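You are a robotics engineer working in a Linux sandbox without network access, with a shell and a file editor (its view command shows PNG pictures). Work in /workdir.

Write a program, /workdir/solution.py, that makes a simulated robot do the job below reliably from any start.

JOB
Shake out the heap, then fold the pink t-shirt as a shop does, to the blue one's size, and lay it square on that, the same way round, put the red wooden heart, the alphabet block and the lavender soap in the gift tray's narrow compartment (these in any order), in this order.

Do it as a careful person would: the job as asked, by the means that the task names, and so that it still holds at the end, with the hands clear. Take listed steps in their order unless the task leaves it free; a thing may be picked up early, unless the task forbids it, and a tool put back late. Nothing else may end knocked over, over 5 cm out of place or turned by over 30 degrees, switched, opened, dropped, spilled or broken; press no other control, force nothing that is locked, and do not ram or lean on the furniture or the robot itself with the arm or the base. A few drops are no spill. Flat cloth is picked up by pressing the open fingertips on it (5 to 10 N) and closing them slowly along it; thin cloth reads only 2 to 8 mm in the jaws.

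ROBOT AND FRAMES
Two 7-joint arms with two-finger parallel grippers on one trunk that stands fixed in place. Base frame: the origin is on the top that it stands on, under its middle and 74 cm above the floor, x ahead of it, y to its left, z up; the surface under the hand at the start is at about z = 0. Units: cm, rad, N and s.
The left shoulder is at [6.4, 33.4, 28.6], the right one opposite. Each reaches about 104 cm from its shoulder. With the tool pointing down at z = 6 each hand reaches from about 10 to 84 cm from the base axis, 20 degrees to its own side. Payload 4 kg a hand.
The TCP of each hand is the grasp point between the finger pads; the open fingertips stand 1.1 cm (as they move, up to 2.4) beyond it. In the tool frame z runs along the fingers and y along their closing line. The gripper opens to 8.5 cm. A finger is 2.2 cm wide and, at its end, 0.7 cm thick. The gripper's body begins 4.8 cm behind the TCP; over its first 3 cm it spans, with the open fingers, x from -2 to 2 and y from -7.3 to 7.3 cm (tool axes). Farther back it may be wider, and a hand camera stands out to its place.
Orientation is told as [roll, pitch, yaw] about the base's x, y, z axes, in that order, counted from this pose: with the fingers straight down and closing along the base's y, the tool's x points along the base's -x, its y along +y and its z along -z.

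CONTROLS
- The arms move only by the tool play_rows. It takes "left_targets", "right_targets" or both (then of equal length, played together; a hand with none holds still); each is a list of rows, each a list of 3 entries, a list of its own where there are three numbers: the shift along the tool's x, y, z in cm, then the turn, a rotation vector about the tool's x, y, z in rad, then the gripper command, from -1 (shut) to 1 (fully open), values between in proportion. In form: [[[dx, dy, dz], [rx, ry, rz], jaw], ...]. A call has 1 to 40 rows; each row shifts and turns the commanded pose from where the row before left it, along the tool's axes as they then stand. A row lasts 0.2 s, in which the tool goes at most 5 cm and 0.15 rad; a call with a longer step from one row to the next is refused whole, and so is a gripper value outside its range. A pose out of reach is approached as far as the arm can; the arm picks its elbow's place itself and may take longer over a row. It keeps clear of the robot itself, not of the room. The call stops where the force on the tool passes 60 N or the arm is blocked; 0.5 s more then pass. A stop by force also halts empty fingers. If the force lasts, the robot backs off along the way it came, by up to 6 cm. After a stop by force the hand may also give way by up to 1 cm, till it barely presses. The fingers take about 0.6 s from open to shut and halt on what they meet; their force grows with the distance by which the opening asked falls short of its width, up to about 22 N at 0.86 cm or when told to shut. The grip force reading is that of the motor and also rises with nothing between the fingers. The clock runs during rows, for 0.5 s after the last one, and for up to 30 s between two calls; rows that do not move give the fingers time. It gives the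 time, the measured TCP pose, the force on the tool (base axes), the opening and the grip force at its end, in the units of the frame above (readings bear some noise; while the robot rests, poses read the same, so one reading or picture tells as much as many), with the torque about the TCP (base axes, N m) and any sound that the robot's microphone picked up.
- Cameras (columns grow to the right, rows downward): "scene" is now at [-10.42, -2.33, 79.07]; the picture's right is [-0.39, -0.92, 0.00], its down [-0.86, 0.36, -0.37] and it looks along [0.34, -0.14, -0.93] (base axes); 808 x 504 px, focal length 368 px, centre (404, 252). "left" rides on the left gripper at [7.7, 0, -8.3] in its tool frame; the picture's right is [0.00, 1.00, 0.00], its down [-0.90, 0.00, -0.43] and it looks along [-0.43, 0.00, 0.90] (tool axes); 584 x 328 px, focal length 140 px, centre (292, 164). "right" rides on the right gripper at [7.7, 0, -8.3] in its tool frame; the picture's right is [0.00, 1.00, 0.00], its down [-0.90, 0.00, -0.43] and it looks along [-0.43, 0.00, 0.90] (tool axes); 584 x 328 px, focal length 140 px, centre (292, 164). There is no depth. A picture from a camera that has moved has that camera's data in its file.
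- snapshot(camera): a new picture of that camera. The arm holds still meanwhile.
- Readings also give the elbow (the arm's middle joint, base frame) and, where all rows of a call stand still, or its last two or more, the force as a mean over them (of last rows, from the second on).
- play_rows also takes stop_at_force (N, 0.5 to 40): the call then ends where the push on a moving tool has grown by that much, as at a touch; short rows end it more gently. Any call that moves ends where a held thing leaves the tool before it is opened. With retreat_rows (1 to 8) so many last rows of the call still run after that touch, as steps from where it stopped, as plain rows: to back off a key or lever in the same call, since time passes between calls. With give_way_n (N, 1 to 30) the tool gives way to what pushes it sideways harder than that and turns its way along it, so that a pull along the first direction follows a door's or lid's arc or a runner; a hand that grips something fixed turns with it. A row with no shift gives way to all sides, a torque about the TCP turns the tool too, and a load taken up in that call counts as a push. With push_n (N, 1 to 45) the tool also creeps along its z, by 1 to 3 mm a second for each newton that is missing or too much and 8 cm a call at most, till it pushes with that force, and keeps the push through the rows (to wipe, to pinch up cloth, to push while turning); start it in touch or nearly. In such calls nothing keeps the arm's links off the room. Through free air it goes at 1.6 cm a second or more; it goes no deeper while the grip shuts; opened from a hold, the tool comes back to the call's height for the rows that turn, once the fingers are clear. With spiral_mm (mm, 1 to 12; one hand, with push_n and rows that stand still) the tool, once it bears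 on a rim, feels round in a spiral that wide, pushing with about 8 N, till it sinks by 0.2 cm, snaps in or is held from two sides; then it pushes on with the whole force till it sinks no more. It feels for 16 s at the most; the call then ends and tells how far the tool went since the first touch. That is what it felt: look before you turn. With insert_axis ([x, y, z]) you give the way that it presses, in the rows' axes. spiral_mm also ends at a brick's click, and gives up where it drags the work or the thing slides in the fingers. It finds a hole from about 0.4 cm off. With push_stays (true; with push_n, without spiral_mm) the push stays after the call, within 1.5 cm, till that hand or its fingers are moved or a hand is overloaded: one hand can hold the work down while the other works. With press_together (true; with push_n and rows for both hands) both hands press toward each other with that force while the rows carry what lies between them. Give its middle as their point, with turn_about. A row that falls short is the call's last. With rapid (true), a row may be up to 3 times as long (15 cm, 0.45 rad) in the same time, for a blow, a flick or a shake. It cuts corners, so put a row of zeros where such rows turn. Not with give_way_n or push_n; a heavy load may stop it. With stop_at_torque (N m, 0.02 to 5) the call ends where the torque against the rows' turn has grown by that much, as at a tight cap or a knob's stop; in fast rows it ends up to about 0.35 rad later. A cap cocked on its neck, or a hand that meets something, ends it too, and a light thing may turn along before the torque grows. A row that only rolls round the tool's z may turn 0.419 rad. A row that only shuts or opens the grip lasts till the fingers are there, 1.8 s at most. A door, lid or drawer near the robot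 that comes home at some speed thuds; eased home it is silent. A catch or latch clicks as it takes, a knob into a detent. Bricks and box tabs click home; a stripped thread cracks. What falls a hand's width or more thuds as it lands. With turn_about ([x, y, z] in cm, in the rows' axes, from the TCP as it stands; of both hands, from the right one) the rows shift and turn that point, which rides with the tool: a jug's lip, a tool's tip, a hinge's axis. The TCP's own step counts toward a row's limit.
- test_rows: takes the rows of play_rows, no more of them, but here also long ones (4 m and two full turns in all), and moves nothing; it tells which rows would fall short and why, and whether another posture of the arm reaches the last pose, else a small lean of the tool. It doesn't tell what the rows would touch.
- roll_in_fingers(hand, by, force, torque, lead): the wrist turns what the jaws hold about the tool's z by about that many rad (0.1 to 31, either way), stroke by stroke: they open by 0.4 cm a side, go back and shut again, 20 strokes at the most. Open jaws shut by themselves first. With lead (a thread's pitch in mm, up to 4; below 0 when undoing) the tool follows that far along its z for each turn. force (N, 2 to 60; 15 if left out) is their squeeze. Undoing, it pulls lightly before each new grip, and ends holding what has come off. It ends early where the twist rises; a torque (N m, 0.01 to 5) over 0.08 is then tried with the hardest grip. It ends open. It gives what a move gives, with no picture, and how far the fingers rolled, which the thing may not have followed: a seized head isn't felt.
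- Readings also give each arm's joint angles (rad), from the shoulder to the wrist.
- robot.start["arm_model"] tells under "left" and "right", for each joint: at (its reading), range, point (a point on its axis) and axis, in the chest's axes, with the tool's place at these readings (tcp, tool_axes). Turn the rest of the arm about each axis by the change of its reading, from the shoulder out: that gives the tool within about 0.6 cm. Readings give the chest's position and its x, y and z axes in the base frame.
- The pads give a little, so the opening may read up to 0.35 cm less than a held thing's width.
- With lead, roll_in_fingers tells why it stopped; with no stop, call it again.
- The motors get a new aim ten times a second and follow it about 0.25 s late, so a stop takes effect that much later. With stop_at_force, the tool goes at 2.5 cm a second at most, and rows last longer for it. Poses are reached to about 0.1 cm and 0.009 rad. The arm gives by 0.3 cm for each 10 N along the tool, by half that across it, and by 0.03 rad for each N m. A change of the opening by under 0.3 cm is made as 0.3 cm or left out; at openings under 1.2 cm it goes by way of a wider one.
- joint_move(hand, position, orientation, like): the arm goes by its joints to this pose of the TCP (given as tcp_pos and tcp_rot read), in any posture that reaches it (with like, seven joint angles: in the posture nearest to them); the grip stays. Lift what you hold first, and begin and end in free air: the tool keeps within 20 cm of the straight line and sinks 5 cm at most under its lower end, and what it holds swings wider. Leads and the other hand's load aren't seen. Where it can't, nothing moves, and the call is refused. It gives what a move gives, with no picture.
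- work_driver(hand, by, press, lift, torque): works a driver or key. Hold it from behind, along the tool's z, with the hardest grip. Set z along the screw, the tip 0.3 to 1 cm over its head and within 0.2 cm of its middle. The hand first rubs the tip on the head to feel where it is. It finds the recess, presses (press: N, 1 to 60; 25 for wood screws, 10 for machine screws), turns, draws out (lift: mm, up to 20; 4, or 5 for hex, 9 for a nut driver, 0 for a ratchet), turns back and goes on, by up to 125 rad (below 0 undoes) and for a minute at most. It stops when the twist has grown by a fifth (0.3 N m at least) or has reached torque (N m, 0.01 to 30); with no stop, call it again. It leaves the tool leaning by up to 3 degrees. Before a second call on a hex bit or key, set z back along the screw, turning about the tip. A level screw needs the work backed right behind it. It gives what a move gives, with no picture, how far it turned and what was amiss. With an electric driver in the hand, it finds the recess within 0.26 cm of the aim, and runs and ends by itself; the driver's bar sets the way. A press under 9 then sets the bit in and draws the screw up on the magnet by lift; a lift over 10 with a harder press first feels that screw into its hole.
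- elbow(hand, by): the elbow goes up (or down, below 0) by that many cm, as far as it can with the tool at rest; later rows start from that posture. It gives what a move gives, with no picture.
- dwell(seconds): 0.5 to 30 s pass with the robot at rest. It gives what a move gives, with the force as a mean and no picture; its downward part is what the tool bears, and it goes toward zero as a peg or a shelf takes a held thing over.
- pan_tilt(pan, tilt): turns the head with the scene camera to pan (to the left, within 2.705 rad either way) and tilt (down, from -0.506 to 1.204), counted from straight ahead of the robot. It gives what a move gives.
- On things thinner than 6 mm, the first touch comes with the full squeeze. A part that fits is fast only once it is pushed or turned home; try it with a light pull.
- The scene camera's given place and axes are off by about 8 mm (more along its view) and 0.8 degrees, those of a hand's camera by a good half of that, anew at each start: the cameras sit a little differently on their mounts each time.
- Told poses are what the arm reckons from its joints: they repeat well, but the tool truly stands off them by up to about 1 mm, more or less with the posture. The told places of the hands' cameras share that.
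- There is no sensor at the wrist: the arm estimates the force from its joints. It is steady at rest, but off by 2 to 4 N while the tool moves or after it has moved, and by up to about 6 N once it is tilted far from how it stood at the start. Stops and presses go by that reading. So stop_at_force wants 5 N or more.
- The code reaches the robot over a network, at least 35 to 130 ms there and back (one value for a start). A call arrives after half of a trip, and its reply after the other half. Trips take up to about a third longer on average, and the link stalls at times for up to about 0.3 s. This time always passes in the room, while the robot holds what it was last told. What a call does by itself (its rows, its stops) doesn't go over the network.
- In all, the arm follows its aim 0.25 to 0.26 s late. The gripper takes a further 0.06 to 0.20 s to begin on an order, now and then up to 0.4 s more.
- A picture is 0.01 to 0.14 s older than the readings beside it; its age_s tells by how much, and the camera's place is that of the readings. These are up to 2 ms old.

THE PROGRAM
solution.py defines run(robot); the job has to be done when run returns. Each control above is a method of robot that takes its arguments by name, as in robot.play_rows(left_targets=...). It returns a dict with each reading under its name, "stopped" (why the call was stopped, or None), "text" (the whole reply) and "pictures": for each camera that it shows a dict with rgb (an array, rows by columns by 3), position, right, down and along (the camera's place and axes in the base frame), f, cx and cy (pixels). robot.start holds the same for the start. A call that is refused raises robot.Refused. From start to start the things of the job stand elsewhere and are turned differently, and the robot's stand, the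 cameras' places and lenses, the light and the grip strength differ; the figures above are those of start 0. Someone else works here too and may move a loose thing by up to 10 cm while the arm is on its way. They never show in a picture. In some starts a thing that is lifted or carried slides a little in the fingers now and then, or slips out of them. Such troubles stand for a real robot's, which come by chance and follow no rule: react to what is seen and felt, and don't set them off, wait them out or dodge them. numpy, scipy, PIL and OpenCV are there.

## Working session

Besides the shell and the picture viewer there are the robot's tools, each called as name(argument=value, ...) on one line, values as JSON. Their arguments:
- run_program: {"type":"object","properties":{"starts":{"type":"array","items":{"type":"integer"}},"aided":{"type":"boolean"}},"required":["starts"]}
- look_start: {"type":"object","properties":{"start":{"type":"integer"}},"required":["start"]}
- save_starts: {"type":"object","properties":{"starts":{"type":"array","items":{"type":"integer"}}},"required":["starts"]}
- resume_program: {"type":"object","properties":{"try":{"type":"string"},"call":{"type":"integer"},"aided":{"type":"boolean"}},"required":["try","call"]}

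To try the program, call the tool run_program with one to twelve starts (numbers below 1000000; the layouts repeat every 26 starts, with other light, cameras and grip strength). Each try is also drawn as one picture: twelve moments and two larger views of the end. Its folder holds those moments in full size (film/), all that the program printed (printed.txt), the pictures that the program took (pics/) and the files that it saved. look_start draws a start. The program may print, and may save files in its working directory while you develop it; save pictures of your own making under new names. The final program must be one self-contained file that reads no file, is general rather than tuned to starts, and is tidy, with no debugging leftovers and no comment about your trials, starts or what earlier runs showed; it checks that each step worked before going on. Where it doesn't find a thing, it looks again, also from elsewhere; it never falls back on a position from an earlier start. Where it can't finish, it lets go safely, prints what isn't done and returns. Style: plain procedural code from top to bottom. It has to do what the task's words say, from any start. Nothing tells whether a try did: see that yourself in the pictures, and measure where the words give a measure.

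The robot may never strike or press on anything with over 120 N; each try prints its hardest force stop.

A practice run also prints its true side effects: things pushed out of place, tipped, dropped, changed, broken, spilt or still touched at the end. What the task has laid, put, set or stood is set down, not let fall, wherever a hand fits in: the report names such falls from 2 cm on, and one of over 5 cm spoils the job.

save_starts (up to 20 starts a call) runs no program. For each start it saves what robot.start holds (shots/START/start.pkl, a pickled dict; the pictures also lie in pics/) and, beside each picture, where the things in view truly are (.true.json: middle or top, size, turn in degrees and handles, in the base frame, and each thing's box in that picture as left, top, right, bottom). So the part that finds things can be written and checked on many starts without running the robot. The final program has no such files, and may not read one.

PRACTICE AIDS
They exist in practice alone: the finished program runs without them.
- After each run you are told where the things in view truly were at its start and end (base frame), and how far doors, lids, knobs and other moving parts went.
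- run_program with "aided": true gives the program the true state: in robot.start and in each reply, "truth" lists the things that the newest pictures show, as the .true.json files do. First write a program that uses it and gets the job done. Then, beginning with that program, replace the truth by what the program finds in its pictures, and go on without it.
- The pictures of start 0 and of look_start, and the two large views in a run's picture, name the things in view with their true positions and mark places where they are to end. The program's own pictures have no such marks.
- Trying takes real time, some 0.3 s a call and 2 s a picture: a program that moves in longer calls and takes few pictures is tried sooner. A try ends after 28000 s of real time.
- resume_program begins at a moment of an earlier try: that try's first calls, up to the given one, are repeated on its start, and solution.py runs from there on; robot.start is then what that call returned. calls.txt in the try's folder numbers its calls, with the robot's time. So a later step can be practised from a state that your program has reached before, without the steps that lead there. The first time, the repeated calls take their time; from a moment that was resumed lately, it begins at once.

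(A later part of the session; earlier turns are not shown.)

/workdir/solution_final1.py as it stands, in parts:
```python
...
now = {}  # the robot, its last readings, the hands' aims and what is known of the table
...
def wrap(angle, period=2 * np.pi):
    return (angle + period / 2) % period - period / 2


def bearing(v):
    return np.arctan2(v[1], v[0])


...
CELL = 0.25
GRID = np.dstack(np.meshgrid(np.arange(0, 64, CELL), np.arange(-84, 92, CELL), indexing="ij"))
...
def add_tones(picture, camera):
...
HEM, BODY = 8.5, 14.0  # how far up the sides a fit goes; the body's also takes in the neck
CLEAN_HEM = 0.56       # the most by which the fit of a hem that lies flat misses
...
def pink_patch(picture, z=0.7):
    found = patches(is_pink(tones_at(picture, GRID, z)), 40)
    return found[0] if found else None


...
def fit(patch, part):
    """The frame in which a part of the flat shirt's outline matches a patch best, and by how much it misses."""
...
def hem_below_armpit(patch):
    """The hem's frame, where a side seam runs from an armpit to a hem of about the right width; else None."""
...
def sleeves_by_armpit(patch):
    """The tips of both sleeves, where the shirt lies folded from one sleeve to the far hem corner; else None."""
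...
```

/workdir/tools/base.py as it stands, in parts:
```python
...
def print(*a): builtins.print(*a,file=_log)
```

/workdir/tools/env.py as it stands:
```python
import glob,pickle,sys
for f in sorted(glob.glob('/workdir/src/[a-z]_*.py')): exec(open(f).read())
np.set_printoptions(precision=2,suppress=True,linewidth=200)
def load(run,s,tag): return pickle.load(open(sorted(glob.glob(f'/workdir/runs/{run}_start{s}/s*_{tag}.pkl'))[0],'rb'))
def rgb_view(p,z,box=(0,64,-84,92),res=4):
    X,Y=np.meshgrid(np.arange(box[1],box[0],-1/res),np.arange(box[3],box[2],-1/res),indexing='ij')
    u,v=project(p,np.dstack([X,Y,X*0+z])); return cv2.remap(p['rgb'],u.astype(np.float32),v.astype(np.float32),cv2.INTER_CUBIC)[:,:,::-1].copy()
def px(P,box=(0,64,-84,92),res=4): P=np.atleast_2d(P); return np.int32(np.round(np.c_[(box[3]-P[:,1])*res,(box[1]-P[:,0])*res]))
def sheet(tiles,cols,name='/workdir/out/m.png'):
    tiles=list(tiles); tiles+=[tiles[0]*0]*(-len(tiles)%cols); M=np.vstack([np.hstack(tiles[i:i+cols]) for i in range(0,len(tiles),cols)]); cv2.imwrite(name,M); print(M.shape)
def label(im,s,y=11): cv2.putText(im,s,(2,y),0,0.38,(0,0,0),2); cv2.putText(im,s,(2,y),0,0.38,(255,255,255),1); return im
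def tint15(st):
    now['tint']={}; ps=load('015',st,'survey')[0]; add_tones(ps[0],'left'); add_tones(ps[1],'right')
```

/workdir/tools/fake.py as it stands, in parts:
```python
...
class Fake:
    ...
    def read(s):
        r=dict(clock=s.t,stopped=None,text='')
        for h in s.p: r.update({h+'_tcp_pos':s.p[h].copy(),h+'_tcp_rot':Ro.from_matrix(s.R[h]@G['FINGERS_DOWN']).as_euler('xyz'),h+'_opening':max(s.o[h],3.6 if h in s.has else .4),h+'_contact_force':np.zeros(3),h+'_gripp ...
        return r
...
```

View /workdir/runs/043_start209/film.png

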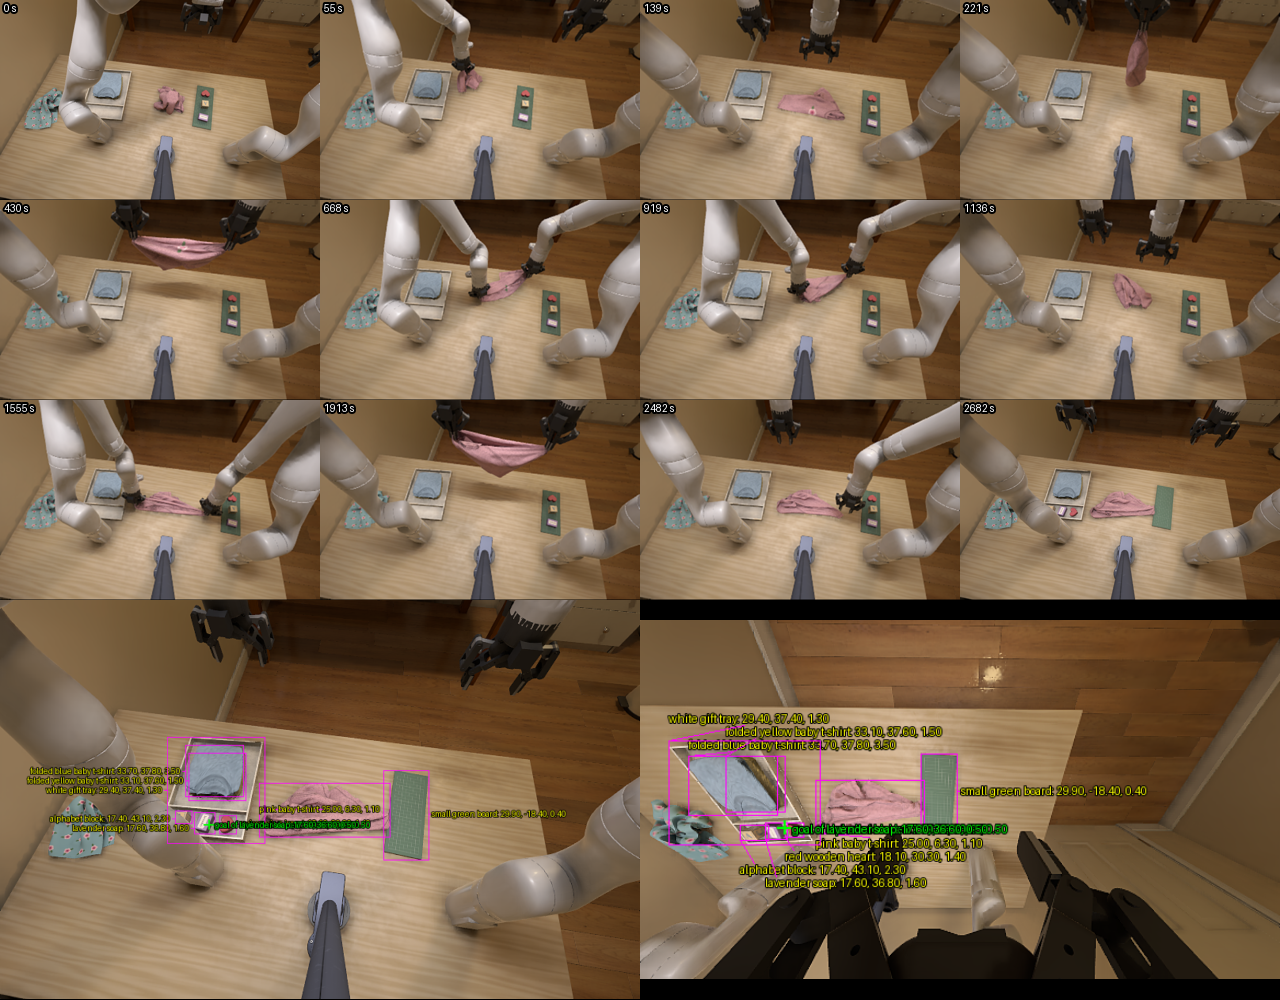

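View /workdir/runs/043_start215/film.png

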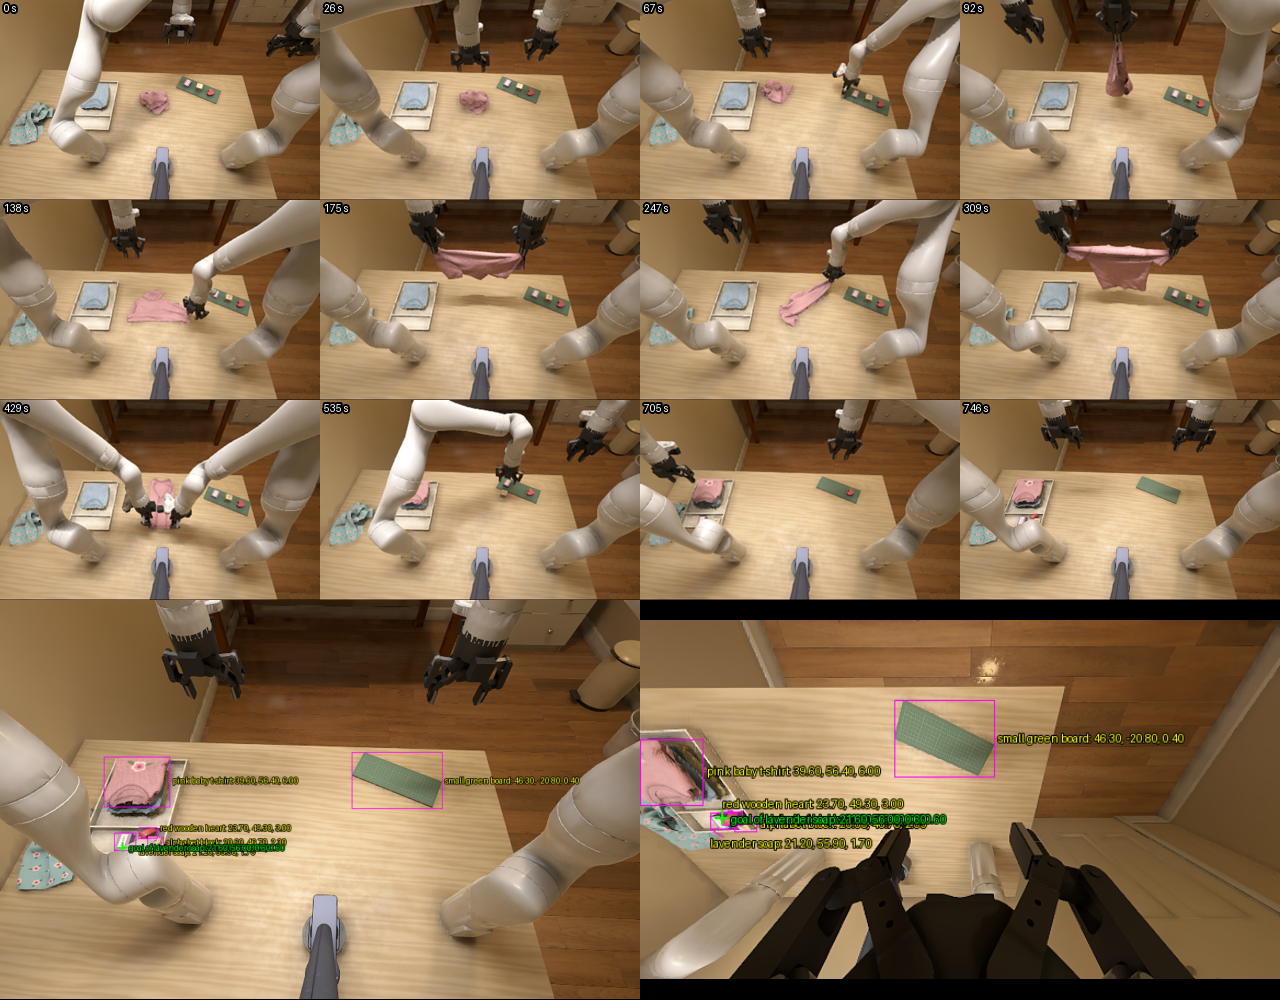

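```bash
cd /workdir; cat > tools/pc.py <<'EOF'
# pc.py RUN:START cols scale n n n ... : sheet of the program's own pictures; "t" prefix gives a top view
exec(open('/workdir/tools/env.py').read())
import json
def pic(r,s,n):
    f=glob.glob(f'/workdir/runs/{r}_start{s}/pics/{int(n):03d}_*.json')[0]; p={k:np.array(v) if isinstance(v,list) else v for k,v in json.load(open(f)).items()}
    p['rgb']=cv2.imread(f[:-4]+'png')[:,:,::-1].copy(); p['side']=f.split('_')[-1][:-5]; return p
if __name__=='__main__':
    r,s=sys.argv[1].split(':'); cols,sc=int(sys.argv[2]),float(sys.argv[3]); T=[]
    for n in sys.argv[4:]:
        p=pic(r,s,n.lstrip('t'))
        if n[0]=='t': c=p['position']; im=rgb_view(p,0.7,(12,58,c[1]-25,c[1]+25),sc)
        else: im=cv2.resize(p['rgb'][:,:,::-1],None,fx=sc,fy=sc)
        T.append(label(im,'%s %s %s'%(n,p['side'][0],np.round(p['position']).astype(int))))
    h,w=min(t.shape[0] for t in T),min(t.shape[1] for t in T); sheet([t[:h,:w] for t in T],cols)
EOF
python3 tools/pc.py 043:215 4 0.7 319 321 323 328 339 341 346 358 360 363 365 367 369 373 384 386 388 390 395 406 408 410 413 415 417 421 431 440; sed -n '318,345p' runs/043_start215/calls.txt | tr '\n' ';'; cp out/m.png out/a.png; python3 tools/pc.py 043:209 8 4 t034 t093 t134 t175 t213 t251 t289 t327 t362 t398 t436 t472 t507 t535 t578 t614 t651 t679 t723 t759 t795 t831 t866 t901 t938 t973 t1008 t1044 t1079 t1116 t1152 t1187
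```

```text
(1610, 1636, 3)
318 564.3 s snapshot;319 567.7 s play_rows;320 567.8 s snapshot;321 571.2 s play_rows;322 571.2 s snapshot;323 575.7 s play_rows;324 575.8 s snapshot;325 576.9 s play_rows;326 578.5 s play_rows;327 579.4 s play_rows;328 579.4 s snapshot;329 580.7 s play_rows;330 583.5 s play_rows;331 599.7 s play_rows;332 600.8 s play_rows;333 604.8 s play_rows;334 606.0 s play_rows;335 607.9 s play_rows;336 610.9 s play_rows;337 615.5 s play_rows;338 615.6 s snapshot;339 619.1 s play_rows;340 619.2 s snapshot;341 624.3 s play_rows;342 624.4 s snapshot;343 626.2 s play_rows;344 626.3 s snapshot;345 632.0 s play_rows;(736, 1600, 3)
```

View /workdir/out/a.png

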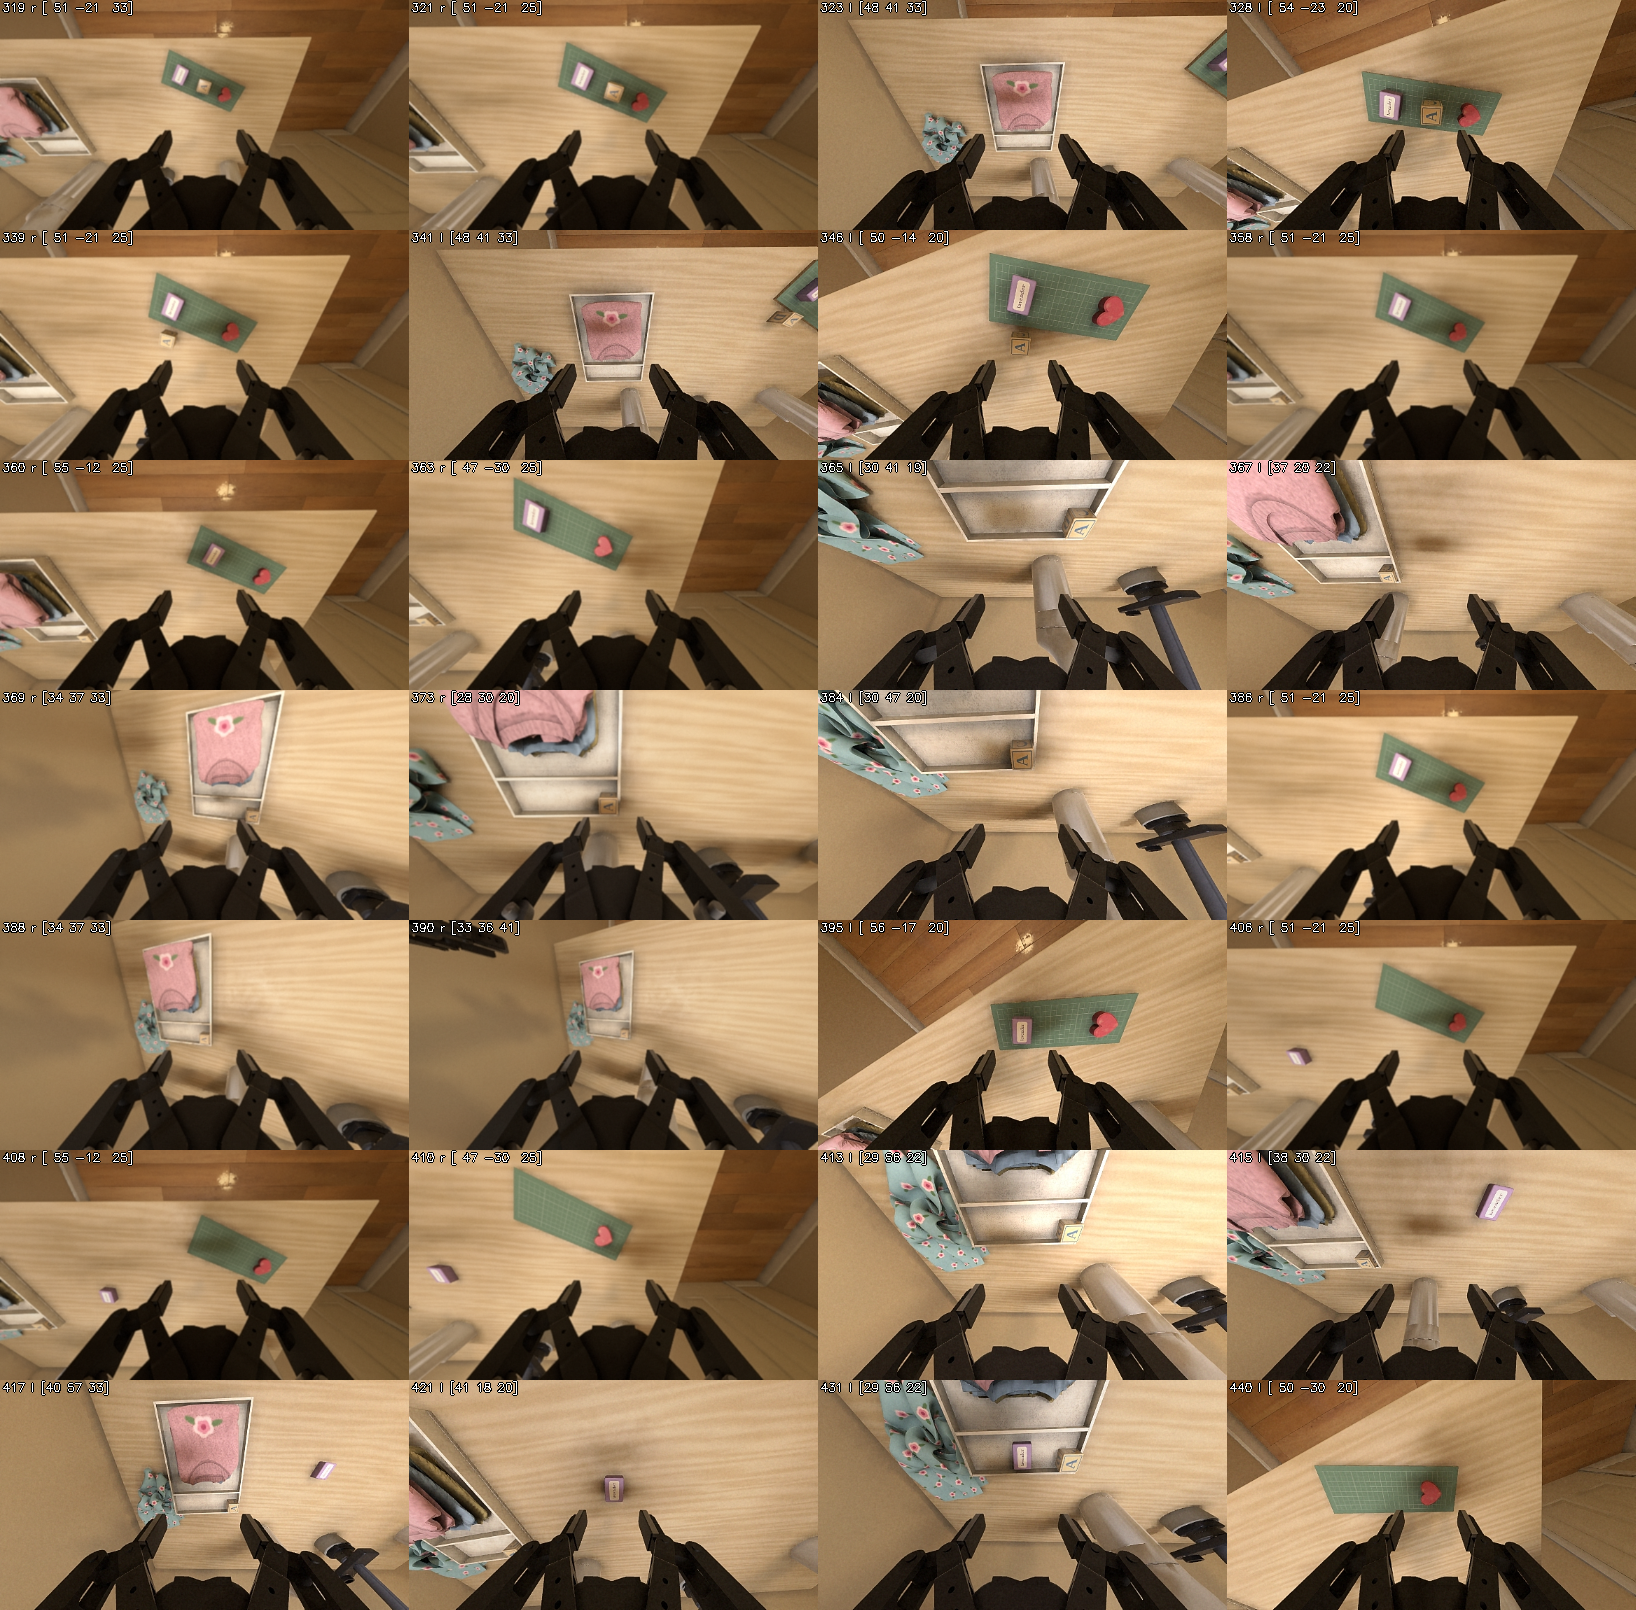

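View /workdir/out/m.png

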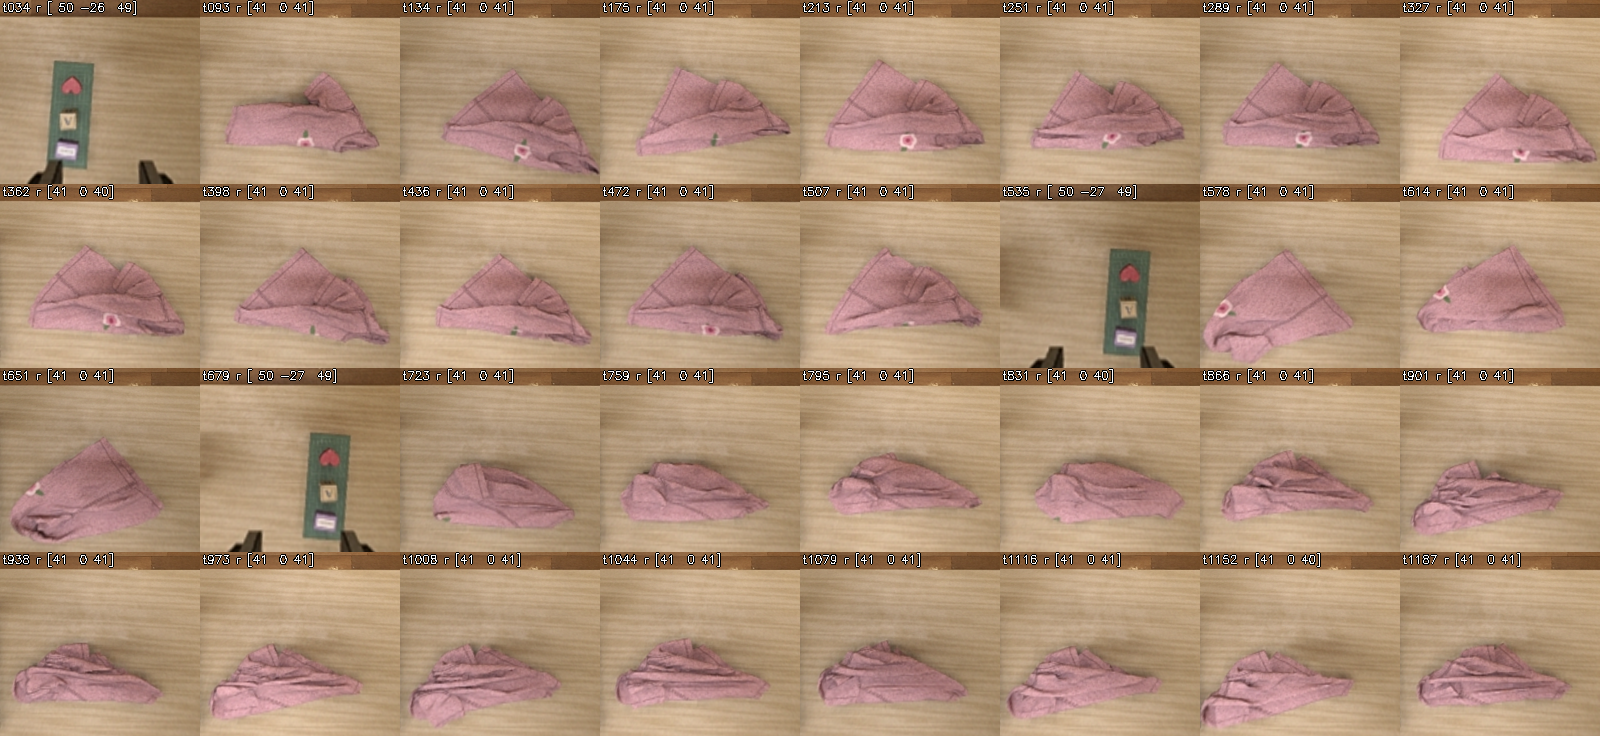

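```bash
cd /workdir; cat > /tmp/g.py <<'EOF'
exec(open('/workdir/tools/pc.py').read().split("if __name__")[0])
import re
D=[]
for f in sorted(glob.glob('runs/02[57]_*/log.txt')+glob.glob('runs/037_*/log.txt')+glob.glob('runs/042_*/log.txt')):
    d=f[:-8]
    for l in open(f):
        m=re.match(r'\[(\d+) \d+\] STATE area (\d+) body ([\d.]+) hem ([\d.]+)',l)
        if m:
            a,b,h=float(m[2]),float(m[3]),float(m[4])
            if a>330 and not(a>720 and b<1.0 or a>800 and b<1.25):
                g=glob.glob(f'{d}/s{int(m[1]):03d}_*.pkl')
                if not g: continue
                things,truth,tint=pickle.load(open(g[0],'rb')); now['tint']=tint; p=add_tones(things[0],things[1]); patch=pink_patch(p)
                if np.mean(GRID[patch],0)[0]>0: D.append(dict(name=d[5:8]+':'+d[14:]+':'+m[1],patch=np.packbits(patch),hem=h,corners=np.array(truth['pink baby t-shirt']['own_corners'])[:,:2],im=rgb_view(p,0.7,(12,58,GRID[patch].mean(0)[1]-25,GRID[patch].mean(0)[1]+25),4),y=GRID[patch].mean(0)[1]))
now['tint']={}; add_tones(pic('043','209',7),'left'); add_tones(pic('043','209',8),'right')
for n in (93,134,175,213,251,289,327,362,398,436,472,507,578,614,651,723,759,795,831,866,901,938,973,1008):
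    p=add_tones(pic('043','209',n),'right'); patch=pink_patch(p); y=GRID[patch].mean(0)[1]
    D.append(dict(name='043:209:%d'%n,patch=np.packbits(patch),hem=fit(patch,HEM)[1],corners=None,im=rgb_view(p,0.7,(12,58,y-25,y+25),4),y=y))
pickle.dump(D,open('/tmp/D.pkl','wb')); print(len(D))
EOF
python3 /tmp/g.py; cat > /tmp/h.py <<'EOF'
exec(open('/workdir/tools/env.py').read())
D=pickle.load(open('/tmp/D.pkl','rb'))
def straight_edge(patch):
    outline = max(cv2.findContours(patch.astype(np.uint8), cv2.RETR_EXTERNAL, cv2.CHAIN_APPROX_NONE)[0], key=len)
    cells = cv2.approxPolyDP(outline, 1.6 / CELL, True)[:, 0]
    corners = GRID[cells[:, 1], cells[:, 0]]
    edges = np.roll(corners, -1, 0) - corners
    turns = wrap(bearing(edges.T) - np.roll(bearing(edges.T), 1)); turns *= np.sign(turns.sum())
    L=np.linalg.norm(edges,axis=1); T=np.minimum(turns,np.roll(turns,-1))
    return [(round(L[k],1),round(T[k],2),corners[k],corners[k]+edges[k]) for k in range(len(L)) if 19<L[k]<29 and T[k]>0.5]
tiles=[]
for d in D:
    patch=np.unpackbits(d['patch']).reshape(GRID.shape[:2]).astype(bool); area=patch.sum()/16
    g='small' if area<=420 else 'clean' if d['hem']<CLEAN_HEM else 'pit' if hem_below_armpit(patch) is not None else 'sleeves' if sleeves_by_armpit(patch) else 'none'
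    if g in('small','none'):
        E=straight_edge(patch); im=d['im'].copy(); box=(12,58,d['y']-25,d['y']+25)
        for L,T,a,b in E: cv2.line(im,tuple(px(a,box)[0]),tuple(px(b,box)[0]),(255,255,0),1); cv2.putText(im,'%.0f %.1f'%(L,T),tuple(px((a+b)/2,box)[0]),0,0.35,(0,0,0),1)
        if d['corners'] is not None:
            for c,k in zip(d['corners'],[(0,255,0)]*2+[(255,0,0)]*2): cv2.circle(im,tuple(px(c,box)[0]),3,k,-1)
        if E or g=='none': tiles.append(label(im,'%s %s %d'%(d['name'],g,area))[:184,:200])
    d['g']=g
import collections; print(collections.Counter(d['g'] for d in D[:-24]),[d['g'] for d in D[-24:]]); sheet(tiles,9)
EOF
python3 /tmp/h.py
```

```text
226
Counter({'clean': 71, 'sleeves': 62, 'small': 35, 'none': 21, 'pit': 13}) ['none', 'none', 'none', 'clean', 'none', 'none', 'none', 'none', 'none', 'none', 'none', 'none', 'clean', 'none', 'none', 'small', 'small', 'small', 'small', 'small', 'small', 'small', 'small', 'none']
(1104, 1800, 3)
```

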